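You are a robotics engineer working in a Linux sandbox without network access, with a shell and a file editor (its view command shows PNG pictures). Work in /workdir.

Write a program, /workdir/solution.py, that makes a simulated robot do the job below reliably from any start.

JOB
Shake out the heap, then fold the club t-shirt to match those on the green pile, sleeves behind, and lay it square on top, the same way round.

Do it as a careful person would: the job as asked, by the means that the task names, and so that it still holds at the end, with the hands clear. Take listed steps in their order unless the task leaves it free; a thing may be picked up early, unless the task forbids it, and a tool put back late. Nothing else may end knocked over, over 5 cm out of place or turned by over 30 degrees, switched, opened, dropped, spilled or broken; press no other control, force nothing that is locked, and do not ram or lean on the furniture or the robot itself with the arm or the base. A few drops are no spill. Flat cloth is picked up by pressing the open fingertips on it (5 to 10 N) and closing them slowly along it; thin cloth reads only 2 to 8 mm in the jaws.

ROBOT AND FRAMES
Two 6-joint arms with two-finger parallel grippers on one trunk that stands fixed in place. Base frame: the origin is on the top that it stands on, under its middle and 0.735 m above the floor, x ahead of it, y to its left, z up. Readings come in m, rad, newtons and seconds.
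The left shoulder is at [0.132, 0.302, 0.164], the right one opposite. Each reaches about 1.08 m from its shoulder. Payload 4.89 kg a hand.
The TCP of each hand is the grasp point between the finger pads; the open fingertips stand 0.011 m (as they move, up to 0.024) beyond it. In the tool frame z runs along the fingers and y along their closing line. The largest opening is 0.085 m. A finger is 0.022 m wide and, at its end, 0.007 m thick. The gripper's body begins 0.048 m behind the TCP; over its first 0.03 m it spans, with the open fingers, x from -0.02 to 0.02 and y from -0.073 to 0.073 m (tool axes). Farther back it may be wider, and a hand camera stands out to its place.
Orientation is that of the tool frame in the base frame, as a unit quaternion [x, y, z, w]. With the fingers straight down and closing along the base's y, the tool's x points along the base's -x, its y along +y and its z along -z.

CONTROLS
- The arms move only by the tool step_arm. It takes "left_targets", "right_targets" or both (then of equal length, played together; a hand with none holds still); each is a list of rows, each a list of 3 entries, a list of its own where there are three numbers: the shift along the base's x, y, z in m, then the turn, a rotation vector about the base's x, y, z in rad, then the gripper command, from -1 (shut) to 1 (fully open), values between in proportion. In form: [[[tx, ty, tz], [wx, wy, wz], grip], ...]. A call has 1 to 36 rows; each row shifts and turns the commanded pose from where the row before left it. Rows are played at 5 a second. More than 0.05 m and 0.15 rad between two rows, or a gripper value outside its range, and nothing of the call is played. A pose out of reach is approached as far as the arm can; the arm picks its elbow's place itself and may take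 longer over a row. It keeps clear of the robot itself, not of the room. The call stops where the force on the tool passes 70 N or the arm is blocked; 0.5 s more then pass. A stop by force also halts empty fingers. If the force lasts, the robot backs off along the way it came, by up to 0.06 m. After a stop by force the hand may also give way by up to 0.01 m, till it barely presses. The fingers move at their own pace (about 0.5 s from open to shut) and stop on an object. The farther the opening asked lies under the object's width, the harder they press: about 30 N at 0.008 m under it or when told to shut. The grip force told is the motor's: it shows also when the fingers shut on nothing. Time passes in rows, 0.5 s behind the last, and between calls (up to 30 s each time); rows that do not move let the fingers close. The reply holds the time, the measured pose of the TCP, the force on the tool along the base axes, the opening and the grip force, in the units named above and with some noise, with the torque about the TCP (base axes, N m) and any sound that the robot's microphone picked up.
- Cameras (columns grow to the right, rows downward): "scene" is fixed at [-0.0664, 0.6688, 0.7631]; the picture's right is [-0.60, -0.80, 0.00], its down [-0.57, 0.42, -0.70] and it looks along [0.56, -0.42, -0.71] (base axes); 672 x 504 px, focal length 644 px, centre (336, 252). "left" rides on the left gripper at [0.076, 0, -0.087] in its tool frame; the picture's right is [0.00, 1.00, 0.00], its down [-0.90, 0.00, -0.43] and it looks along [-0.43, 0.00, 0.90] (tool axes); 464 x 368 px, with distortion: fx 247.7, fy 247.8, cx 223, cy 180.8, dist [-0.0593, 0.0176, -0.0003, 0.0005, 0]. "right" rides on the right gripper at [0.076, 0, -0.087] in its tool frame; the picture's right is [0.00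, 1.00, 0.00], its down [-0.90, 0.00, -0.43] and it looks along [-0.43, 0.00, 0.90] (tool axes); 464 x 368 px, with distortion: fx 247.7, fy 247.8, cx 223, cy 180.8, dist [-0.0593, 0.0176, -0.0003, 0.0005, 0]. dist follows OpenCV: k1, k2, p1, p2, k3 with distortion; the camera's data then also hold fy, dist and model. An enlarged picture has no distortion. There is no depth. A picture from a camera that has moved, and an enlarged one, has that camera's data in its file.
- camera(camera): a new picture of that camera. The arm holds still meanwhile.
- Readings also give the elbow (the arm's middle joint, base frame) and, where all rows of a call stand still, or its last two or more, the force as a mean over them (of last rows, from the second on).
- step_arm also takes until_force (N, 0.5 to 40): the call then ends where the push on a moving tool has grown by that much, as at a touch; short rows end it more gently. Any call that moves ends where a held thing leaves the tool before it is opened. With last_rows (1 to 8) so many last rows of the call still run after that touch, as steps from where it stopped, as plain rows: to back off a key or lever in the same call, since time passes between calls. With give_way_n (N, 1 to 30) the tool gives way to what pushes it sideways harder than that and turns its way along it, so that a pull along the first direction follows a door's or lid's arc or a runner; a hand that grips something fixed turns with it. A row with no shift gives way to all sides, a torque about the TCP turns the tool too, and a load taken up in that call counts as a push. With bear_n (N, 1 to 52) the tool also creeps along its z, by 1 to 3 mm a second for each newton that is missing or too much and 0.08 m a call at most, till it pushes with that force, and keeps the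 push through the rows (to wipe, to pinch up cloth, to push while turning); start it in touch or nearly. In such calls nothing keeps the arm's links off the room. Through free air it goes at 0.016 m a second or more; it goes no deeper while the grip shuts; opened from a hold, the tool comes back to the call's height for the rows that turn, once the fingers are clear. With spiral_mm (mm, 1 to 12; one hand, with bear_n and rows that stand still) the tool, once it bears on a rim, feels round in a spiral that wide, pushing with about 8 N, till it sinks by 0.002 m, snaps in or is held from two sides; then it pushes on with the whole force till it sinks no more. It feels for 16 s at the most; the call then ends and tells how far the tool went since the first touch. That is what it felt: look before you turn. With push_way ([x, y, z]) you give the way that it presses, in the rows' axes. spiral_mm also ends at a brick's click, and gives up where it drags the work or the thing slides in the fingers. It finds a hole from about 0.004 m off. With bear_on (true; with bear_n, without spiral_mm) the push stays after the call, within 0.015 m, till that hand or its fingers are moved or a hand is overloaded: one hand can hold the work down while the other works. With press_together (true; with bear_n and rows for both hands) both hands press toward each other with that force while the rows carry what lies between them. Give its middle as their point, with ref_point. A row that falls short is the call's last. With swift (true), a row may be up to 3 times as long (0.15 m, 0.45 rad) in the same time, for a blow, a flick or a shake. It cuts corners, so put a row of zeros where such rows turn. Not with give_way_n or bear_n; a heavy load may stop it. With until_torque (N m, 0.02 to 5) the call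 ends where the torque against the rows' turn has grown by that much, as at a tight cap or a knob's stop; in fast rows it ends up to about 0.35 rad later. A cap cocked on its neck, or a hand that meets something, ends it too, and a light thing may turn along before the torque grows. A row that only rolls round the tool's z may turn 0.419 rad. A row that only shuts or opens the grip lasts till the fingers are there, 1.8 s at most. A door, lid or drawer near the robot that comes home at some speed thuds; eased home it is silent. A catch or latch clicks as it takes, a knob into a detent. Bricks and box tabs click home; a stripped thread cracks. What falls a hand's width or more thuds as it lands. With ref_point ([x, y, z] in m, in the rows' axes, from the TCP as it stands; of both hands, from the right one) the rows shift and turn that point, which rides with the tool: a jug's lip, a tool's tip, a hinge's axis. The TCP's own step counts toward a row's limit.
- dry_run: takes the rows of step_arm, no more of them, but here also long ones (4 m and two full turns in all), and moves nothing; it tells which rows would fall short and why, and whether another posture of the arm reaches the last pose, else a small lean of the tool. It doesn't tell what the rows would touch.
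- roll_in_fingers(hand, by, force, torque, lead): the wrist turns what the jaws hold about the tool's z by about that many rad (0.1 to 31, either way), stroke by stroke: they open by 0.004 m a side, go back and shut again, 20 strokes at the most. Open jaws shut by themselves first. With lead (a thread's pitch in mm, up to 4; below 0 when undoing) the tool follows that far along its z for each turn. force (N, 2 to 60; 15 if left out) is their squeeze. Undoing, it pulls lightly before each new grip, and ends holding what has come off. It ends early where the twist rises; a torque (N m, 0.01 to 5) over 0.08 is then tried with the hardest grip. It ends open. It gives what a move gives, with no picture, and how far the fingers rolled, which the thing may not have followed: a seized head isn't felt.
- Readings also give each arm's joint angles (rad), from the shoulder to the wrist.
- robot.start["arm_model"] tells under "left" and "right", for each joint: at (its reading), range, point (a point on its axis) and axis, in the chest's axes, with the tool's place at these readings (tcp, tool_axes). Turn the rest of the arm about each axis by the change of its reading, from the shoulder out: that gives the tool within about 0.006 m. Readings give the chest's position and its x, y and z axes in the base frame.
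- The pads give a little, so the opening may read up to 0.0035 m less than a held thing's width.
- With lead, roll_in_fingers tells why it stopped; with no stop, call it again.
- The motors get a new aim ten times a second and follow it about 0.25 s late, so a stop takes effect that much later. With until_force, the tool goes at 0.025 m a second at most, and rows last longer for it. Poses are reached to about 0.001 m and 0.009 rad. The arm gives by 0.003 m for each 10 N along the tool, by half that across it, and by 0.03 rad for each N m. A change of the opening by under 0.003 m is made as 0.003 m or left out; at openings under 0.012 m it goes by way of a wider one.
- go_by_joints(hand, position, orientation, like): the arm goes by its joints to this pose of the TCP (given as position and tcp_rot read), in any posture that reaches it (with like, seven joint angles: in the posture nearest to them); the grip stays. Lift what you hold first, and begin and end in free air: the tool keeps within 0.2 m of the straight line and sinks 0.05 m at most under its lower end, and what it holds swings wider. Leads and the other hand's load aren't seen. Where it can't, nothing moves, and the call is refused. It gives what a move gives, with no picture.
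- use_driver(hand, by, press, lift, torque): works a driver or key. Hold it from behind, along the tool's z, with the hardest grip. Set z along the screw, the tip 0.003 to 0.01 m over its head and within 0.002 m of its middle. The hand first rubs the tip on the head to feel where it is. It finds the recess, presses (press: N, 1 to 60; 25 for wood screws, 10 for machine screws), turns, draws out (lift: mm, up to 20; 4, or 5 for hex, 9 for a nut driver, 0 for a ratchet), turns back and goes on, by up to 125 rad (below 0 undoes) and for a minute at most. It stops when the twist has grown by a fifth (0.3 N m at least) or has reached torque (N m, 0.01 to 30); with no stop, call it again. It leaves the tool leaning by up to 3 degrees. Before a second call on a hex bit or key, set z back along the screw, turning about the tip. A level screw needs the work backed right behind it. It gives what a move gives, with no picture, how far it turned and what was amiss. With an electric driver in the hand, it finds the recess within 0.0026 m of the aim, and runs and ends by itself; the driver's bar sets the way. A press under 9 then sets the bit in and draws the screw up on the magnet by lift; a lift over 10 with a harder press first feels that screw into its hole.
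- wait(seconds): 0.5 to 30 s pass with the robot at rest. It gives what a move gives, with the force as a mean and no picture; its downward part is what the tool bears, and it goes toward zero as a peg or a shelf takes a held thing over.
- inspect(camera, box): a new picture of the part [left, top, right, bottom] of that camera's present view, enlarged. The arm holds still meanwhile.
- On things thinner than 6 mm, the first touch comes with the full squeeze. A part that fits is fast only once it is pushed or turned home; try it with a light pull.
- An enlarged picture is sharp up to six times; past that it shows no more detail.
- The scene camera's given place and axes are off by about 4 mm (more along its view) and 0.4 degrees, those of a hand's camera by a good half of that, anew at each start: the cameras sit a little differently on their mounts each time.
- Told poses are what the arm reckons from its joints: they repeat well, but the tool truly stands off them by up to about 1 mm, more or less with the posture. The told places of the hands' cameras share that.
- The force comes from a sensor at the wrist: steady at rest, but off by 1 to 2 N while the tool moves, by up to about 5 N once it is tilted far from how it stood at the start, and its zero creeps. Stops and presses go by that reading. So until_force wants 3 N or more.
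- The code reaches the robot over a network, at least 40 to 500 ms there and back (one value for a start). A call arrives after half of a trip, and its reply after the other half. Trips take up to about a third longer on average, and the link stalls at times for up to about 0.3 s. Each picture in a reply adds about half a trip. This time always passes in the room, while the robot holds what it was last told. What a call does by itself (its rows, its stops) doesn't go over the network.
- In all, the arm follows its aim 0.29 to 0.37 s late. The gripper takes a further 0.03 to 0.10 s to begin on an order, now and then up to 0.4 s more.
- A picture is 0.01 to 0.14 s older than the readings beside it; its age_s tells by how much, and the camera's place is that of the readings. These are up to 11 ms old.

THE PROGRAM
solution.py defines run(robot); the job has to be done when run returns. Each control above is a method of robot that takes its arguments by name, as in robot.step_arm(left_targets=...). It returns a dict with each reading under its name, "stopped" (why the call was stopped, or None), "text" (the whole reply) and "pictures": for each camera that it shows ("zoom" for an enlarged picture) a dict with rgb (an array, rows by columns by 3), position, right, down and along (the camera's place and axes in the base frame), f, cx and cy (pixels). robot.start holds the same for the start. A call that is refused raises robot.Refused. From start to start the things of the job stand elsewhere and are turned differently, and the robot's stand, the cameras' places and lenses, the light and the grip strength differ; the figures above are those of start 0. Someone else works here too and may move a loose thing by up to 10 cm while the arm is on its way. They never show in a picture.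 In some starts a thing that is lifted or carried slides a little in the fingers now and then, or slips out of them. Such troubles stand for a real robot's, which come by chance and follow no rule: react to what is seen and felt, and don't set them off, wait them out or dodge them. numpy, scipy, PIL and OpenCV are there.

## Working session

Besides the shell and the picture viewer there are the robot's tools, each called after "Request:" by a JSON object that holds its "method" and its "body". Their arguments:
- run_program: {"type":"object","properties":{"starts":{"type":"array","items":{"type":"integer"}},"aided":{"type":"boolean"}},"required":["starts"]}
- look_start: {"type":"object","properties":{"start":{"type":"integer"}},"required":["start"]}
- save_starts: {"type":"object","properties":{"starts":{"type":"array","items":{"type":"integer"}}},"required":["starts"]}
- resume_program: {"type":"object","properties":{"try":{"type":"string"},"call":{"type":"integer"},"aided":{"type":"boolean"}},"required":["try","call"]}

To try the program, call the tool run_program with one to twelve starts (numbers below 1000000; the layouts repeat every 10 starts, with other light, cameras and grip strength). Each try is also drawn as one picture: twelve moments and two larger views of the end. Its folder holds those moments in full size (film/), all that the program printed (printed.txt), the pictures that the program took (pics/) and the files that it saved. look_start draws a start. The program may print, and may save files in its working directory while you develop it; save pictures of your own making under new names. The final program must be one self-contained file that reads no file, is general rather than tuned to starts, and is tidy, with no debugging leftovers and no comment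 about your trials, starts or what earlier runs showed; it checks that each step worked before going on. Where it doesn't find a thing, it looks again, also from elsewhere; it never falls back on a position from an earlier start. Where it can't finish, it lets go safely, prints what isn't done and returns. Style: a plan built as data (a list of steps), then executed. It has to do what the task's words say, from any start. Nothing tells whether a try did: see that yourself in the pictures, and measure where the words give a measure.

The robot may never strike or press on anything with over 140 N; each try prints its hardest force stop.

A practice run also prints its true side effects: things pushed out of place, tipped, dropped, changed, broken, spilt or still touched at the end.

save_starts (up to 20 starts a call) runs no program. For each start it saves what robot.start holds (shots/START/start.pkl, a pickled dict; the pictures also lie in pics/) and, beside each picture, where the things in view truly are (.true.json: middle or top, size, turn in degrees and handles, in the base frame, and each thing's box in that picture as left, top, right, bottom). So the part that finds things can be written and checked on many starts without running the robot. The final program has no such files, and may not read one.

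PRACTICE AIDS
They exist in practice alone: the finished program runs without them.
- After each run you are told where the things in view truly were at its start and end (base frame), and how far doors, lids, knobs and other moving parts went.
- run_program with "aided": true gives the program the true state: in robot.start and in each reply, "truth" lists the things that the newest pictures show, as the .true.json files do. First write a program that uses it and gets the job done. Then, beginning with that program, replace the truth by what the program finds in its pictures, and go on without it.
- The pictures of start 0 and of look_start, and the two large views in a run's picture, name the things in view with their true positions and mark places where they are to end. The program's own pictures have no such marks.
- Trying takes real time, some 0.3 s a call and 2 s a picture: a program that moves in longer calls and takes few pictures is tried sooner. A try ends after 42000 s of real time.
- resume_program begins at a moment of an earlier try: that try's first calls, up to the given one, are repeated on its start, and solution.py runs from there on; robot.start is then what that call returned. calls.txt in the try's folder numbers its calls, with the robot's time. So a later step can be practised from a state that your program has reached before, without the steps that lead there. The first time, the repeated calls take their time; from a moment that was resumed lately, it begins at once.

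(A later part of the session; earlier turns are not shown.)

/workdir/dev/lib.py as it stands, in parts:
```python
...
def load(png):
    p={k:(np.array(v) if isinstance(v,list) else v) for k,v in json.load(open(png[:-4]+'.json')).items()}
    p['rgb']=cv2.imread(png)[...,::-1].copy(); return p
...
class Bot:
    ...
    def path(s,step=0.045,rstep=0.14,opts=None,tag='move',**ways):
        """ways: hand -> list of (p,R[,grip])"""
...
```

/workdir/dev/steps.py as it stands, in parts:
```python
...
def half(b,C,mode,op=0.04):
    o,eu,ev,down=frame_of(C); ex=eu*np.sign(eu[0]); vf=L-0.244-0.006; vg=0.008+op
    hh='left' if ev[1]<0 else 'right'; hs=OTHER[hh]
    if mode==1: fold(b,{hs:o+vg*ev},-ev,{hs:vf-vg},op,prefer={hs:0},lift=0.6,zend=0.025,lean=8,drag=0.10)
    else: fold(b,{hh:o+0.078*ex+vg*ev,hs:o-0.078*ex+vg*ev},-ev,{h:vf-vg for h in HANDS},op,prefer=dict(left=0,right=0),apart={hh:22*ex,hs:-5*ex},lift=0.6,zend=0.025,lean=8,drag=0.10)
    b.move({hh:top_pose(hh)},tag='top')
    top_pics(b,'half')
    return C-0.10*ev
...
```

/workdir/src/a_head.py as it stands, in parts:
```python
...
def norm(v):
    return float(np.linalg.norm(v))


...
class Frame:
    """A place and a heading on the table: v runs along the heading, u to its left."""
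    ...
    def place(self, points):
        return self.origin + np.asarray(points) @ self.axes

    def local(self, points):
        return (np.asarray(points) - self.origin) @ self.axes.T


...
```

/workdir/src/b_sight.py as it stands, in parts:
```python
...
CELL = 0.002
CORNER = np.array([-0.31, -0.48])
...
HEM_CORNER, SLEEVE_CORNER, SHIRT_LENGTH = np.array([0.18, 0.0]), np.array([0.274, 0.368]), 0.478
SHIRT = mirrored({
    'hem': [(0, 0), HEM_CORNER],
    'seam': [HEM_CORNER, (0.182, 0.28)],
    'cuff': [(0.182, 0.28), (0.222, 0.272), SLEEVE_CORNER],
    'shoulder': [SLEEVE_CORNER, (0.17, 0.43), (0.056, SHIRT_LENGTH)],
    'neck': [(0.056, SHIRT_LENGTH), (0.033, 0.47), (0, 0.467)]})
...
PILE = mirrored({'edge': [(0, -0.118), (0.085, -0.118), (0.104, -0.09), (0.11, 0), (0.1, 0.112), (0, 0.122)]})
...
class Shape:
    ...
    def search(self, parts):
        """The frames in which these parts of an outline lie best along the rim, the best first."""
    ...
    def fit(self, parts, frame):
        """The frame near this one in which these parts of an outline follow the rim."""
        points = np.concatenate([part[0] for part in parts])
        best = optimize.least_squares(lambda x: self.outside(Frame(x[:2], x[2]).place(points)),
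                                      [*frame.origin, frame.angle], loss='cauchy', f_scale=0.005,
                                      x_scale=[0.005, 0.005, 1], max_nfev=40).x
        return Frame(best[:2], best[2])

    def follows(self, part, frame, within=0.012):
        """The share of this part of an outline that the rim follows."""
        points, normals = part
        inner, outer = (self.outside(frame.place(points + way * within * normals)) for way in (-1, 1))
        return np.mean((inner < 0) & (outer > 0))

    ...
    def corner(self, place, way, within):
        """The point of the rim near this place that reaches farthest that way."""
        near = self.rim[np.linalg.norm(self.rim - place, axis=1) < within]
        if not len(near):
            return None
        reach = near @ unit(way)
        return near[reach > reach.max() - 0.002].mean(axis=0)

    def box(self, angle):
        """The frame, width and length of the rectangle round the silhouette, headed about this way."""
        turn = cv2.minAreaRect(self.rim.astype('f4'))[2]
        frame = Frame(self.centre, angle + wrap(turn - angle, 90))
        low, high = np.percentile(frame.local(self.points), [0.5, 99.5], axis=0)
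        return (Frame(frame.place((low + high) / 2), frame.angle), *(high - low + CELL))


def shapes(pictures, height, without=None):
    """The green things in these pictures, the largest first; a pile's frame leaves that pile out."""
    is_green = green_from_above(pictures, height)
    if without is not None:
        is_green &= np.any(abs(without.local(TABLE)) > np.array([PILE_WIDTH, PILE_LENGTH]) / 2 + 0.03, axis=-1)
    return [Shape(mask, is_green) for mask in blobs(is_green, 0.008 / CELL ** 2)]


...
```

View /workdir/m.png

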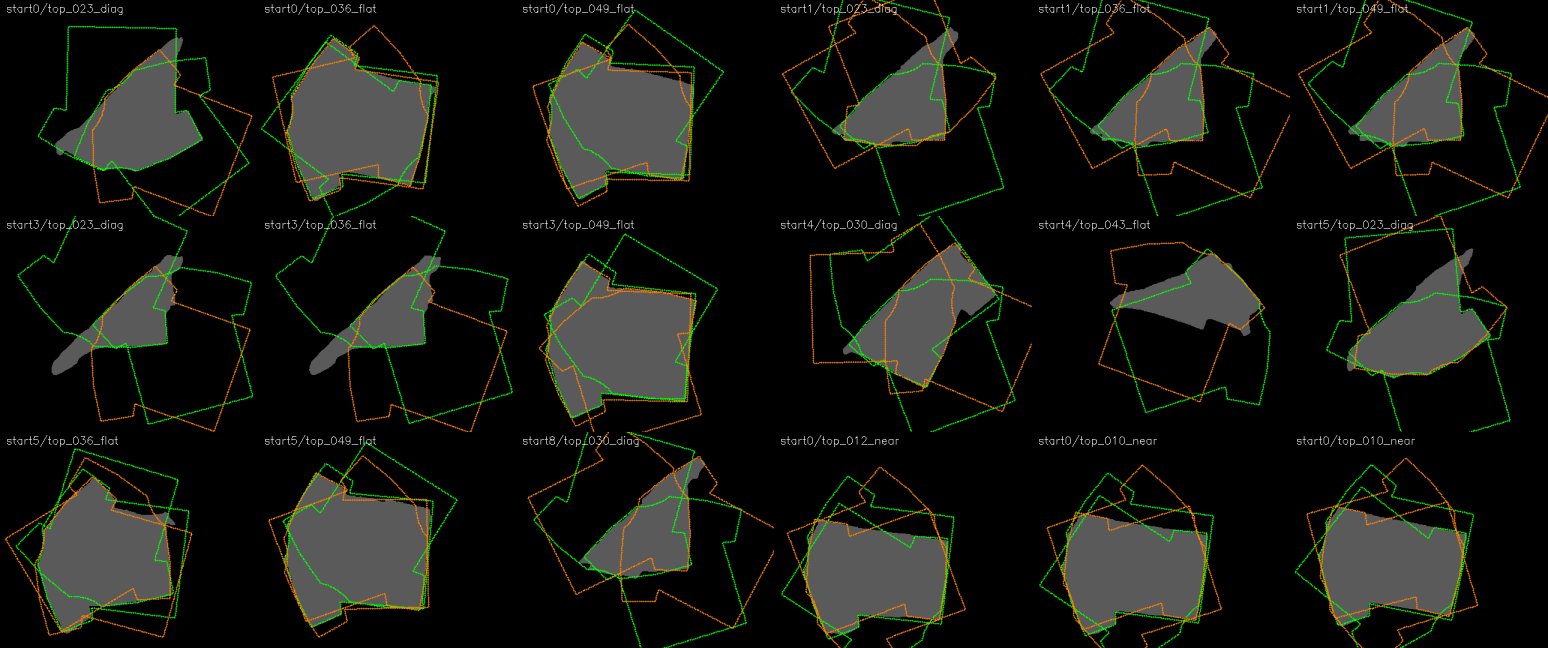

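```bash
cd /workdir
cat > /tmp/t5.py <<'E'
import sys,pickle,glob,time; sys.path.insert(0,'/tmp')
from mv import *
r3=lambda a:np.round(np.asarray(a,float),3).tolist()
def poly(sh,fr,eps=1.3):
    c=max(cv2.findContours(sh.mask.astype('u1'),cv2.RETR_EXTERNAL,cv2.CHAIN_APPROX_NONE)[0],key=len)
    p=cv2.approxPolyDP(c,eps,True)[:,0,::-1]*CELL+CORNER; return np.round(1000*fr.local(p)).astype(int).tolist()
for f in sorted(glob.glob('/workdir/runs/01[234]_start*/top_*near.pkl')+glob.glob('/workdir/runs/011_start[035]/top_049*')):
    P,t=pickle.load(open(f,'rb')); sh=shapes(P,0.003)[0]; C=np.array(t['own_corners'])[:,:2]; s=1
    fr=sh.search([SHIRT[k] for k in (('cuff',s),('shoulder',s),('neck',1),('neck',-1))])[0]
    fr=sh.fit([v for k,v in SHIRT.items() if k[1]==s or k[0] in('neck','hem')],fr)
    F={k:sh.follows(v,fr) for k,v in SHIRT.items()}
    print(f[14:],round(fr.angle,1),r3(fr.origin),' '.join(f"{n}{F[n,s]:.1f}/{F[n,-s]:.1f}" for n in ('cuff','shoulder','neck','seam','hem')),'truth',r3(fr.local(C)),r3(fr.local(t['neck'][:2])))
    print('    corners',r3(fr.local(sh.corner(fr.place(HEM_CORNER*[s,1]),fr.axes.T@[s,-1],0.04))),r3(fr.local(sh.corner(fr.place(SLEEVE_CORNER*[s,1]),fr.axes.T@[s,0.2],0.04))),poly(sh,fr))
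for f in sorted(glob.glob('/workdir/runs/01[234]_start*/top_*far.pkl')+glob.glob('/workdir/runs/01[34]_start*/top_*half.pkl')+glob.glob('/workdir/runs/01[34]_start*/top_*turned.pkl')):
    P,t=pickle.load(open(f,'rb')); sh=shapes(P,0.008)[0]; fr,w,l=sh.box(0 if 'turn' in f else -95)
    print(f[14:],round(fr.angle,1),r3(fr.origin),r3([w,l]),'fill %.2f'%(sh.area/w/l),'neck',r3(fr.local(t['neck'][:2])),poly(sh,fr))
ims=[]
for f in sorted(glob.glob('/workdir/runs/022*/pile_*.pkl')+glob.glob('/workdir/runs/011*/pile_076.pkl')):
    p,T=pickle.load(open(f,'rb')); T=[t for t in T if 'folded' in t['name']]; t=max(T,key=lambda t:t['centre'][2]); tr=Frame(t['centre'][:2],t['yaw']-90)
    sh=min(shapes([p],0.025),key=lambda s:norm(s.centre-tr.origin)); fr=sh.fit(PILE.values(),sh.box(0)[0])
    print(f[14:],r3(tr.origin),tr.angle,'fit',r3(tr.local(fr.origin)),round(fr.angle-tr.angle,1),[round(sh.follows(v,fr),2) for v in PILE.values()],'white',r3(tr.local(sh.white).mean(0)),len(sh.white)*.04,'\n    ',poly(sh,tr))
E
python3 /tmp/t5.py
```

```text
011_start0/top_049_flat.pkl -93.0 [0.216, 0.165] cuff1.0/0.1 shoulder1.0/0.9 neck1.0/1.0 seam0.9/0.0 hem0.6/0.7 truth [[0.189, 0.014], [-0.102, 0.01], [-0.226, 0.388], [0.268, 0.369]] [-0.002, 0.47]
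    corners [0.191, 0.02] [0.275, 0.358] [[-244, 381], [-221, 388], [-171, 423], [-95, 459], [-73, 466], [-56, 479], [-35, 470], [9, 466], [35, 468], [58, 479], [77, 464], [195, 414], [270, 368], [276, 361], [275, 353], [223, 276], [213, 268], [188, 282], [180, 282], [173, 267], [173, 204], [189, 89], [192, 19], [150, 19], [99, 12], [-35, 5], [-92, -2], [-114, -1], [-122, 4], [-132, 34], [-150, 142], [-154, 146], [-157, 168], [-161, 170], [-163, 204], [-167, 208], [-164, 230], [-168, 233], [-169, 275], [-175, 281], [-191, 282], [-211, 313], [-215, 327], [-226, 340], [-242, 371]]
011_start3/top_049_flat.pkl -95.8 [0.246, 0.159] cuff1.0/0.0 shoulder1.0/0.9 neck1.0/1.0 seam1.0/0.6 hem1.0/0.9 truth [[0.184, -0.003], [-0.149, 0.002], [-0.232, 0.396], [0.269, 0.371]] [-0.001, 0.469]
    corners [0.179, 0.001] [0.273, 0.364] [[-248, 390], [-240, 395], [-215, 397], [-181, 419], [-154, 429], [-88, 462], [-70, 466], [-59, 477], [-35, 469], [2, 465], [37, 470], [50, 476], [56, 476], [69, 465], [121, 447], [138, 437], [166, 431], [268, 372], [274, 365], [273, 359], [220, 272], [195, 283], [181, 282], [181, 118], [177, 84], [181, 1], [138, -1], [93, 4], [-123, -1], [-158, 5], [-164, 74], [-168, 88], [-168, 114], [-171, 119], [-171, 163], [-174, 167], [-169, 243], [-172, 248], [-168, 267], [-172, 272], [-172, 290], [-194, 292], [-224, 347], [-248, 376]]
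011_start5/top_049_flat.pkl -95.0 [0.22, 0.145] cuff1.0/0.0 shoulder1.0/0.8 neck1.0/1.0 seam1.0/0.5 hem1.0/0.9 truth [[0.187, 0.004], [-0.13, 0.004], [-0.21, 0.404], [0.265, 0.367]] [-0.002, 0.465]
    corners [0.183, 0.012] [0.268, 0.359] [[-238, 397], [-207, 407], [-167, 429], [-71, 465], [-58, 478], [-29, 465], [5, 462], [31, 466], [52, 476], [83, 458], [149, 436], [186, 418], [264, 370], [269, 361], [266, 347], [219, 269], [189, 280], [179, 277], [177, 249], [182, 130], [179, 112], [184, 75], [184, 13], [180, 9], [139, 5], [33, 2], [17, 6], [-65, 5], [-90, 1], [-108, 4], [-112, 1], [-153, 8], [-159, 61], [-168, 98], [-168, 120], [-173, 133], [-173, 157], [-164, 158], [-163, 172], [-173, 197], [-175, 285], [-193, 293], [-223, 362], [-239, 387]]
012_start0/top_012_near.pkl -94.9 [0.258, 0.155] cuff0.8/0.0 shoulder0.9/0.0 neck1.0/1.0 seam1.0/0.0 hem1.0/0.5 truth [[-0.018, 0.0], [0.169, 0.001], [0.252, 0.373], [0.005, 0.389]] [0.002, 0.464]
    corners [0.174, 0.009] [0.253, 0.377] [[-113, 438], [-76, 451], [-52, 469], [-38, 468], [-35, 463], [25, 460], [61, 475], [76, 462], [169, 430], [252, 384], [252, 316], [242, 297], [224, 274], [195, 283], [187, 280], [181, 238], [183, 164], [176, 116], [176, 22], [173, 8], [130, 1], [28, 4], [-64, 0], [-82, 2], [-86, 6], [-93, 117], [-98, 146], [-97, 206], [-101, 210], [-102, 305], [-106, 307], [-110, 359], [-113, 364], [-113, 410], [-120, 425], [-119, 432]]
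013_start0/top_010_near.pkl -96.5 [0.257, 0.156] cuff1.0/0.0 shoulder1.0/0.0 neck1.0/1.0 seam1.0/0.0 hem1.0/0.6 truth [[-0.052, -0.002], [0.17, 0.002], [0.263, 0.373], [-0.012, 0.381]] [-0.001, 0.465]
    corners [0.176, 0.011] [0.268, 0.356] [[-122, 434], [-67, 456], [-53, 471], [-44, 466], [-2, 459], [30, 463], [58, 476], [67, 465], [169, 429], [245, 388], [262, 374], [270, 355], [266, 340], [222, 274], [187, 284], [181, 271], [178, 207], [182, 170], [178, 120], [181, 74], [177, 54], [179, 19], [173, 8], [102, 2], [34, 2], [18, 6], [14, 2], [-103, 3], [-103, 36], [-107, 52], [-106, 96], [-110, 101], [-108, 153], [-111, 157], [-112, 256], [-117, 271], [-116, 313], [-121, 323], [-123, 354], [-120, 378], [-124, 382], [-125, 423]]
014_start0/top_010_near.pkl -100.1 [0.247, 0.152] cuff1.0/0.0 shoulder1.0/0.0 neck1.0/1.0 seam1.0/0.0 hem1.0/0.5 truth [[-0.048, -0.007], [0.171, 0.004], [0.271, 0.373], [0.021, 0.373]] [-0.0, 0.465]
    corners [0.177, 0.012] [0.276, 0.36] [[-109, 438], [-77, 451], [-53, 469], [2, 459], [42, 466], [56, 476], [72, 463], [167, 430], [273, 370], [277, 361], [276, 353], [226, 279], [190, 283], [183, 277], [177, 117], [179, 15], [176, 10], [118, 4], [-49, 3], [-53, 0], [-82, -1], [-97, 3], [-95, 17], [-99, 87], [-102, 92], [-100, 136], [-103, 141], [-102, 295], [-107, 324]]
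012_start0/top_020_far.pkl -95.7 [0.232, -0.076] [0.203, 0.464] fill 0.94 neck [0.009, 0.235] [[-43, 236], [-4, 228], [18, 228], [47, 233], [64, 243], [100, 224], [103, 147], [98, -78], [78, -237], [74, -238], [-9, -230], [-22, -233], [-80, -229], [-87, -218], [-84, -136], [-89, -105], [-91, 62], [-95, 64], [-99, 121], [-104, 131], [-103, 178], [-110, 190], [-107, 202], [-69, 216]]
013_start0/top_017_far.pkl -99.7 [0.229, -0.076] [0.221, 0.462] fill 0.94 neck [0.01, 0.234] [[-39, 240], [-28, 234], [17, 226], [49, 231], [63, 241], [68, 240], [81, 228], [102, 222], [109, 217], [115, 167], [107, 26], [70, -237], [-110, -225], [-109, -180], [-112, -176], [-107, -110], [-110, -93], [-106, -71], [-110, -42], [-106, 53], [-109, 57], [-108, 96], [-113, 115], [-109, 177], [-113, 198], [-110, 203], [-64, 222]]
013_start0/top_025_half.pkl -97.8 [0.213, -0.118] [0.226, 0.237] fill 0.97 neck [0.005, 0.117] [[-86, 116], [-77, 121], [-56, 116], [-45, 121], [-4, 111], [16, 110], [45, 117], [61, 127], [79, 114], [110, 104], [115, 67], [108, -114], [96, -119], [25, -121], [-109, -107], [-115, -92], [-107, -38], [-111, -3], [-114, 1], [-113, 80], [-91, 93]]
013_start0/top_032_turned.pkl -7.6 [0.327, 0.046] [0.22, 0.24] fill 0.94 neck [0.009, 0.116] [[-93, -106], [-100, -72], [-98, -55], [-105, -19], [-105, -1], [-111, 16], [-111, 62], [-115, 77], [-111, 86], [-73, 103], [-64, 112], [-63, 120], [-48, 124], [-38, 121], [-37, 113], [-30, 108], [-27, 117], [3, 113], [44, 118], [60, 128], [80, 113], [107, 106], [112, 97], [113, 73], [105, -47], [105, -108], [101, -118], [95, -121], [65, -119], [62, -122], [32, -122]]
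014_start0/top_017_far.pkl -101.1 [0.215, -0.077] [0.215, 0.463] fill 0.96 neck [-0.001, 0.234] [[-50, 239], [-39, 237], [-35, 232], [7, 228], [32, 231], [54, 241], [76, 229], [105, 219], [111, 211], [114, 182], [102, 58], [104, 7], [86, -179], [75, -234], [-105, -229], [-104, -181], [-107, -176], [-106, -117], [-109, -92], [-106, -33], [-109, -29], [-104, 50], [-107, 54], [-104, 89], [-108, 110], [-105, 146], [-109, 149], [-106, 185], [-109, 200], [-107, 209], [-72, 221]]
014_start0/top_025_half.pkl -96.7 [0.211, -0.12] [0.217, 0.241] fill 0.97 neck [-0.008, 0.118] [[-106, 101], [-73, 106], [-59, 118], [-22, 112], [11, 114], [38, 123], [49, 132], [69, 117], [104, 107], [110, 70], [106, -36], [109, -89], [104, -115], [90, -119], [25, -119], [7, -123], [-111, -111], [-104, -20], [-106, 31], [-110, 46], [-111, 76]]
014_start0/top_032_turned.pkl -7.4 [0.308, 0.033] [0.209, 0.244] fill 0.95 neck [0.001, 0.117] [[-100, -108], [-104, -94], [-100, -58], [-106, 16], [-104, 68], [-106, 76], [-97, 101], [-79, 113], [-71, 114], [-58, 126], [-16, 117], [26, 117], [48, 129], [105, 101], [108, 62], [93, -67], [95, -97], [90, -121], [83, -124], [9, -120], [-8, -124]]
011_start1/pile_076.pkl [0.007, 0.645] 19.0 fit [-0.001, -0.002] -0.9 [np.float64(1.0), np.float64(0.97)] white [-0.008, 0.053] 101.24000000000001 
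     [[94, -104], [77, -110], [62, -109], [44, -119], [18, -111], [9, -114], [-19, -113], [-34, -119], [-89, -114], [-92, -98], [-104, -88], [-106, -76], [-100, 89], [-93, 102], [-54, 111], [1, 118], [35, 117], [91, 107], [92, 79], [101, 48], [105, -14], [101, -74], [103, -88], [95, -95]]
011_start3/pile_076.pkl [0.061, 0.662] -1.0 fit [0.001, -0.003] -1.7 [np.float64(1.0), np.float64(0.96)] white [-0.005, 0.053] 100.44 
     [[-82, -116], [-86, -112], [-86, -100], [-98, -89], [-101, -79], [-100, 21], [-90, 101], [-74, 106], [0, 115], [56, 114], [92, 107], [105, 29], [107, -33], [104, -89], [96, -103], [88, -109], [60, -110], [48, -120], [30, -112], [-20, -115], [-24, -119]]
011_start5/pile_076.pkl [0.015, 0.676] 1.0 fit [-0.003, -0.002] -1.0 [np.float64(1.0), np.float64(0.99)] white [-0.008, 0.053] 98.92 
     [[-90, -115], [-90, -103], [-100, -95], [-107, -83], [-103, 53], [-100, 89], [-94, 103], [-86, 108], [-6, 117], [28, 118], [88, 109], [92, 103], [93, 75], [101, 33], [102, -89], [88, -107], [56, -110], [48, -118], [24, -113], [-8, -113], [-32, -120]]
022_start0/pile_004.pkl [0.057, 0.632] 2.0 fit [-0.004, 0.002] -1.8 [np.float64(1.0), np.float64(0.97)] white [-0.012, 0.057] 95.08 
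     [[92, -100], [80, -104], [56, -105], [44, -116], [26, -108], [-64, -115], [-90, -110], [-91, -96], [-105, -83], [-108, -51], [-104, 63], [-100, 102], [-94, 108], [-22, 118], [40, 120], [80, 116], [86, 112], [99, 38], [103, -23], [101, -78], [93, -88]]
022_start0/pile_009.pkl [0.337, 0.704] 9.0 fit [-0.004, 0.001] -0.5 [np.float64(1.0), np.float64(0.97)] white [-0.009, 0.055] 94.68 
     [[91, -100], [83, -105], [52, -108], [47, -115], [39, -116], [17, -108], [-38, -116], [-92, -111], [-92, -99], [-106, -87], [-109, -69], [-101, 90], [-92, 108], [-80, 112], [22, 120], [90, 108], [102, 19], [100, -84]]
022_start0/pile_014.pkl [0.353, 0.152] 5.0 fit [-0.004, 0.001] -1.0 [np.float64(0.99), np.float64(0.97)] white [-0.01, 0.055] 96.48 
     [[89, -102], [54, -107], [42, -118], [24, -109], [-24, -112], [-34, -116], [-93, -111], [-92, -101], [-107, -83], [-107, 4], [-96, 105], [-38, 116], [26, 120], [89, 109], [92, 101], [89, 85], [99, 38], [102, -22], [100, -85]]
022_start0/pile_019.pkl [0.346, 0.634] -3.0 fit [-0.004, 0.002] -1.2 [np.float64(1.0), np.float64(0.97)] white [-0.01, 0.055] 95.36 
     [[-90, -111], [-91, -97], [-103, -89], [-108, -74], [-105, 18], [-95, 105], [-64, 114], [-46, 113], [0, 120], [36, 120], [86, 112], [90, 107], [89, 87], [97, 57], [103, 11], [100, -85], [85, -105], [54, -107], [46, -115], [18, -107], [-24, -111], [-28, -115]]
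022_start0/pile_024.pkl [0.067, 0.626] 5.0 fit [-0.005, 0.001] -1.5 [np.float64(1.0), np.float64(0.97)] white [-0.012, 0.055] 95.52 
     [[93, -99], [87, -104], [55, -107], [46, -115], [40, -116], [26, -109], [-10, -110], [-30, -116], [-82, -115], [-91, -111], [-92, -97], [-107, -83], [-109, -35], [-104, 68], [-99, 101], [-94, 107], [0, 119], [74, 116], [89, 109], [90, 73], [102, 6], [100, -83], [92, -93]]
```

```bash
cd /workdir && ls -la . src dev && cat src/a_head.py
```

```text
.:
total 1432
drwxr-xr-x  8 agent agent    4096 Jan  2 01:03 .
drwxr-xr-x 22 root  root     4096 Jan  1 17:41 ..
drwxr-xr-x  3 agent agent    4096 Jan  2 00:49 dev
-rw-r--r--  1 agent agent  255536 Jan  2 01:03 m.png
-rw-r--r--  1 agent agent 1160613 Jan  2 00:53 m1.png
drwxr-xr-x  2 agent agent    4096 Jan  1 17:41 pics
drwxr-xr-x 55 agent agent    4096 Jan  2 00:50 runs
drwxr-xr-x 12 agent agent    4096 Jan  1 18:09 shots
-rw-r--r--  1 agent agent     728 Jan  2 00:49 solution.py
drwxr-xr-x  2 agent agent    4096 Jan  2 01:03 src
drwxr-xr-x  3 agent agent    4096 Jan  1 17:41 start0

dev:
total 104
drwxr-xr-x 3 agent agent  4096 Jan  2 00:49 .
drwxr-xr-x 8 agent agent  4096 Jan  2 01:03 ..
drwxr-xr-x 2 agent agent  4096 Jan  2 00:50 __pycache__
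-rw-r--r-- 1 agent agent  7237 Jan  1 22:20 core.py
-rw-r--r-- 1 agent agent   500 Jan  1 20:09 exp009.py
-rw-r--r-- 1 agent agent  3683 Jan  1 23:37 kin.py
-rw-r--r-- 1 agent agent  6593 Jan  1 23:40 lib.py
-rwxr-xr-x 1 agent agent   231 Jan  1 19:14 mk.sh
-rw-r--r-- 1 agent agent  3868 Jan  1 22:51 mock.py
-rw-r--r-- 1 agent agent   724 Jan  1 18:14 mont.py
-rw-r--r-- 1 agent agent  3284 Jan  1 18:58 prim.py
-rw-r--r-- 1 agent agent  7625 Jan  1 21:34 s2.py
-rw-r--r-- 1 agent agent  8145 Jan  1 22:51 s3.py
-rw-r--r-- 1 agent agent  3232 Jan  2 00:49 s4.py
-rw-r--r-- 1 agent agent  1538 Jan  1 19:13 search_half.py
-rw-r--r-- 1 agent agent   694 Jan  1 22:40 show.py
-rw-r--r-- 1 agent agent 10142 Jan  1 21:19 steps.py
-rw-r--r-- 1 agent agent   570 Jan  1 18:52 top.py
-rw-r--r-- 1 agent agent  1282 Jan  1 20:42 tops.py
-rw-r--r-- 1 agent agent  2040 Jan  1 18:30 vis.py

src:
total 36
drwxr-xr-x 2 agent agent  4096 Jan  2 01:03 .
drwxr-xr-x 8 agent agent  4096 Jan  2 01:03 ..
-rw-r--r-- 1 agent agent 13179 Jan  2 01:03 a_head.py
-rw-r--r-- 1 agent agent  9613 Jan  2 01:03 b_sight.py
"""Shake out the club t-shirt, fold it like those on the green pile and lay it on top.

The shirt is passed from hand to hand by its lowest point until it hangs by two opposite corners.
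It is shaken, drawn over the table's edge to lie flat, and folded face down: the sides in, then the
hem up. It takes both hands to lift it neatly and only the left one reaches the pile, so the pile is
slid out to where both reach, and slid back to its place with the shirt on it.

Lengths are in metres, angles in degrees.
"""
import re
from collections import namedtuple

import cv2
import numpy as np
from scipy import ndimage, optimize
from scipy.spatial.transform import Rotation

HANDS = ('left', 'right')
SIDE = {'left': 1, 'right': -1}
OTHER = {'left': 'right', 'right': 'left'}
OPEN, SHUT = 0.085, 0.0
THINNEST = 0.0008           # the least opening that cloth leaves between shut jaws
UP = np.array([0.0, 0.0, 1.0])
STILL = np.zeros(3)

# The workplace
BASE = {'left': np.array([0.06, 0.42]), 'right': np.array([0.06, -0.42])}
TABLE_EDGE = 0.467
WINDOW_X = -0.328
SHELF_CORNER = np.array([-0.255, -0.56])


class Setback(Exception):
    """The shirt or the pile does not lie as a step needs it."""


class Missed(Setback):
    """A step did not take hold, and can be tried again."""


# ------------------------------------------------------------------------------------- geometry

def norm(v):
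    return float(np.linalg.norm(v))


def unit(v):
    return np.asarray(v, float) / max(norm(v), 1e-9)


def wrap(angle, period=360):
    return (angle + period / 2) % period - period / 2


def bearing(v):
    return np.degrees(np.arctan2(v[1], v[0]))


def toward(angle):
    return np.array([np.cos(np.radians(angle)), np.sin(np.radians(angle))])


class Frame:
    """A place and a heading on the table: v runs along the heading, u to its left."""

    def __init__(self, origin, angle):
        self.origin, self.angle = np.array(origin, float), wrap(angle)
        self.left, self.ahead = toward(angle + 90), toward(angle)
        self.axes = np.array([self.left, self.ahead])

    def at(self, u, v):
        return self.origin + u * self.left + v * self.ahead

    def place(self, points):
        return self.origin + np.asarray(points) @ self.axes

    def local(self, points):
        return (np.asarray(points) - self.origin) @ self.axes.T


# ---------------------------------------------------------------------------------------- poses

def pose(place, yaw, lean=(0, 0), opening=SHUT):
    """A hand's pose as seven numbers that can be blended.

    The jaws close across the yaw; the lean is the wrist's tilt toward x and y.
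    """
    return np.array([*place, yaw, *lean, opening], float)


def rotation(q):
    lean = Rotation.from_rotvec(np.radians([-q[5], q[4], 0]))
    return lean * Rotation.from_euler('yz', [180, q[3]], degrees=True)


def fingers(q):
    return rotation(q).apply(UP)


def changed(q, by=STILL, z=None, opening=None):
    q = q.copy()
    q[:3] += by
    q[2] = q[2] if z is None else z
    q[6] = q[6] if opening is None else opening
    return q


def heading(hand, place):
    """The yaw at which the wrist is in the middle of its range."""
    way = np.asarray(place, float)[:2] - BASE[hand]
    return bearing(way) + SIDE[hand] * np.degrees(np.arcsin(min(1, 0.133 / norm(way))))


def read_pose(hand, reply, opening):
    place = np.array(reply[hand + '_position'])
    turn = Rotation.from_quat(reply[hand + '_tcp_rot'])
    back = -turn.apply(UP)
    lean = np.degrees(np.arccos(np.clip(back[2], -1, 1))) * unit(back[:2])
    upright = Rotation.from_rotvec(np.radians([lean[1], -lean[0], 0])) * turn
    middle = heading(hand, place + 0.242 * back)
    return pose(place, middle + wrap(bearing(-upright.apply([1, 0, 0])) - middle), lean, opening)


def elbow_room(hand, q):
    """The elbow's distance from the window and the shelves, and the way the arm points."""
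    along = fingers(q)
    wrist = q[:3] - 0.242 * along
    out = np.r_[toward(heading(hand, wrist)), 0]
    across = np.cross(UP, out)
    joint = wrist - 0.1 * unit(np.cross(along, across)) - np.r_[BASE[hand], 0.164]
    reach = np.hypot(joint @ out, joint[2])
    rise = np.arctan2(joint[2], joint @ out)
    rise += np.arccos(np.clip((0.027 + reach ** 2) / (0.85 * reach), -1, 1))
    ends = BASE[hand] + 0.425 * np.cos(rise) * out[:2] - SIDE[hand] * np.outer([0, 0.147], across[:2])
    shelves = np.linalg.norm(np.maximum(ends - SHELF_CORNER, 0), axis=1)
    return min(ends[:, 0].min() - WINDOW_X, shelves.min()), out[:2]


def off_window(hand, q):
    """The pose, leant as far as it takes to keep elbow and wrist off the window and the shelves."""
    q = q.copy()
    for _ in range(60):
        room, out = elbow_room(hand, q)
        if room > 0.125:
            break
        q[4:6] += out
    while q[0] - 0.242 * fingers(q)[0] < WINDOW_X + 0.10 and q[4] < 40:
        q[4] += 1
    return q


def made_safe(hand, q):
    """The pose, also leant off the arm's own base."""
    q = q.copy()
    away = q[:2] - BASE[hand]
    least = (0.25 - norm(away)) * 260 - 600 * max(0, q[2] - 0.2)
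    q[4:6] += max(0, least - q[4:6] @ unit(away)) * unit(away)
    return off_window(hand, q)


def on_tips(hand, place, yaw, lean=(0, 0), opening=SHUT, safe=made_safe):
    """The pose that has the point between the fingertips at this place."""
    q = safe(hand, pose(place, yaw, lean, opening))
    length = np.sqrt(0.0572 ** 2 - (max(opening, 0.01) / 2 - 0.005) ** 2) - 0.0332
    return changed(q, -length * fingers(q))


def jaw_yaw(closing, near):
    """The yaw next to `near` at which the jaws close along this direction."""
    return near + wrap(bearing(closing) - 90 - near, 180)


def pointing(hand, place, tilt=0, opening=SHUT, turn=0, roll=0):
    """A pose with the fingers tilted away from the arm's base."""
    yaw = heading(hand, place) + turn * SIDE[hand]
    return pose(place, yaw + roll * SIDE[hand], -tilt * toward(yaw), opening)


def looking_down(place):
    """The pose that has the hand's camera at this place, with the fingers out of its view."""
    q = pose(place, 0, (34.5, 0), OPEN)
    return changed(q, -rotation(q).apply([0.076, 0, -0.087]))


def overview(hand):
    return looking_down([0.40, 0.17 * SIDE[hand], 0.5])


def aside(hand):
    return looking_down([0.40, 0.42 * SIDE[hand], 0.5])


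def held_out(width, x=0.33, z=0.58, tilt=10):
    """Both hands side by side in front of the robot."""
    return {h: pose([x, SIDE[h] * width / 2, z], -90 * SIDE[h], (0, tilt * SIDE[h])) for h in HANDS}


# --------------------------------------------------------------------------------------- motion

class Arms:
    """Moves the hands through poses, and notices when they are stopped or lose the cloth."""

    def __init__(self, robot):
        self.robot = robot
        self.reply = robot.wait(seconds=0.5)
        self.at = {h: read_pose(h, self.reply, self.reply[h + '_opening']) for h in HANDS}
        self.holding = set()

    def has_cloth(self, hand):
        return self.at[hand][6] == SHUT and self.reply[hand + '_opening'] >= THINNEST

    def each(self, hands, **change):
        return {h: changed(self.at[h], **change) for h in hands}

    def picture(self, camera):
        return self.robot.camera(camera=camera)['pictures'][camera]

    def play(self, rows, **options):
        """Plays rows of (shift, turn, opening) and tells how many of them were played."""
        targets = {h + '_targets': [[np.asarray(shift, float).tolist(), np.asarray(turn, float).tolist(),
                                     float(np.clip(2 * opening / OPEN - 1, -1, 1))]
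                                    for shift, turn, opening in rows[h]] for h in rows}
        self.reply = self.robot.step_arm(**targets, **options)
        stop = self.reply['stopped'] or ''
        row = re.search(r'row (\d+)', stop)
        played = min(int(row.group(1)) if row else 36, *map(len, rows.values()))
        for h in rows:
            self.at[h] = read_pose(h, self.reply, rows[h][max(played, 1) - 1][2])
        self.holding = {h for h in self.holding if self.at[h][6] == SHUT}
        lost = {h for h in self.holding if not self.has_cloth(h)}
        self.holding -= lost
        if lost:
            raise Setback('the cloth slipped from the fingers')
        if 'blocked' in stop or 'limit' in stop:
            raise Setback('an arm met something in its way')
        return played

    def route(self, hands, stations, step, safe):
        """The poses from here through the stations, one for each row."""
        now, path = {h: self.at[h] for h in hands}, []
        last = dict(now)
        for station in stations:
            goal = {h: station.get(h, now[h]) for h in hands}
            size = max(norm((goal[h] - now[h])[:6] * [1, 1, 1, 0.006, 0.006, 0.006]) for h in hands)
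            shares = np.linspace(0, 1, int(size / 0.01) + 2)
            fine, cost = {}, np.full(len(shares) - 1, 1e-6)
            for h in hands:
                fine[h] = np.array([safe(h, now[h] + t * (goal[h] - now[h])) for t in shares])
                fine[h] += np.outer(1 - shares, last[h] - fine[h][0])
                turns = Rotation.concatenate([rotation(q) for q in fine[h]])
                cost = np.max([cost, np.linalg.norm(np.diff(fine[h][:, :3], axis=0), axis=1) / step,
                               (turns[1:] * turns[:-1].inv()).magnitude() / 0.14], axis=0)
            cost = np.r_[0, np.cumsum(cost)]
            for mark in np.linspace(0, cost[-1], int(np.ceil(cost[-1])) + 1)[1:]:
                last = {h: np.array([np.interp(mark, cost, column) for column in fine[h].T]) for h in hands}
                path.append(last)
            now = goal
        return path

    def move(self, *stations, step=0.046, safe=made_safe, **options):
        """Each station gives a pose for one hand or both; the hands pass them together."""
        hands = [h for h in HANDS if any(h in station for station in stations)]
        path = self.route(hands, stations, step, safe)
        goal = path[-1]
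        while path:
            poses = [dict(self.at)] + path[:36]
            rows = {h: [(b[h][:3] - a[h][:3], (rotation(b[h]) * rotation(a[h]).inv()).as_rotvec(), b[h][6])
                        for a, b in zip(poses, poses[1:])] for h in hands}
            path = path[max(self.play(rows, **options), 1):]
            if self.reply['stopped'] and 'until_force' in options:
                raise Missed('a hand came down on something')
            path = self.route(hands, path[:1], step + 0.003, lambda hand, q: q) + path[1:]
        if any(norm(self.at[h][:3] - goal[h][:3]) > 0.03 for h in hands):
            raise Setback('a hand did not reach its place')


Grip = namedtuple('Grip', 'place yaw span pull lean', defaults=(np.zeros(2), np.zeros(2)))


def edge_grip(place, outward, span, near, lean=(0, 0)):
    """One finger stays at this place on the cloth; the other comes in from beyond the edge."""
    return Grip(place, jaw_yaw(outward, near), span, -outward * span / 2, np.array(lean, float))


def pinch(arms, grips, height=0.008):
    """Presses the open fingertips on the cloth and closes them along it."""
    low = {h: on_tips(h, [*(g.place - g.pull), height], g.yaw, g.lean, g.span) for h, g in grips.items()}
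    arms.move({h: changed(q, z=max(0.14, height + 0.1)) for h, q in low.items()},
              {h: changed(q, 0.03 * UP) for h, q in low.items()}, low)
    arms.play({h: [(STILL, STILL, g.span)] * 3
               + [(np.r_[g.pull, 0] / 5, STILL, g.span * left / 5) for left in (4, 3, 2, 1, 0)]
               for h, g in grips.items()}, bear_n=7)
    if not all(map(arms.has_cloth, grips)):
        raise Missed('the fingers closed on nothing')
    arms.holding |= set(grips)


def let_go(arms, away, opening, path):
    """Opens the jaws and leaves by the path's (distance, rise) pairs, each hand its own way."""
    arms.move(*[{h: changed(arms.at[h], np.r_[distance * way, rise], opening=opening) for h, way in away.items()}
                for distance, rise in [(0, 0), (0, 0)] + path])


def shake(arms):
    swing = np.array([0.08, 0, -0.05])
    stroke = [(shift, STILL, SHUT) for shift in (swing, STILL, -swing, STILL)]
    arms.play({h: stroke * 2 for h in HANDS}, swift=True)


def stand_back(arms):
    """Puts down whatever is held, on a free part of the table, and takes the hands aside."""
    lifted = [h for h in HANDS if arms.has_cloth(h) and (arms.at[h][2] > 0.08 or arms.at[h][0] > TABLE_EDGE)]
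    arms.holding.clear()
    if lifted:
        arms.move({h: changed(arms.at[h], z=max(0.55, arms.at[h][2])) for h in lifted})
    for h in [h for h in HANDS if h not in lifted[-1:]]:
        loose = changed(arms.at[h], opening=max(0.04, arms.at[h][6]))
        arms.move({h: loose}, {h: loose}, {h: changed(loose, z=max(0.25, loose[2]))})
        arms.move({h: pointing(h, [0.36, loose[1], max(0.3, min(0.6, loose[2]))], 0, OPEN)}, {h: aside(h)})
    for h in lifted[-1:]:
        over = pointing(h, [0.30, -0.12, 0.62])
        low = changed(over, z=0.1, opening=OPEN)
        arms.move({h: over}, {h: changed(over, z=0.1)}, {h: low}, {h: low}, {h: changed(low, z=0.35)}, {h: aside(h)})
```

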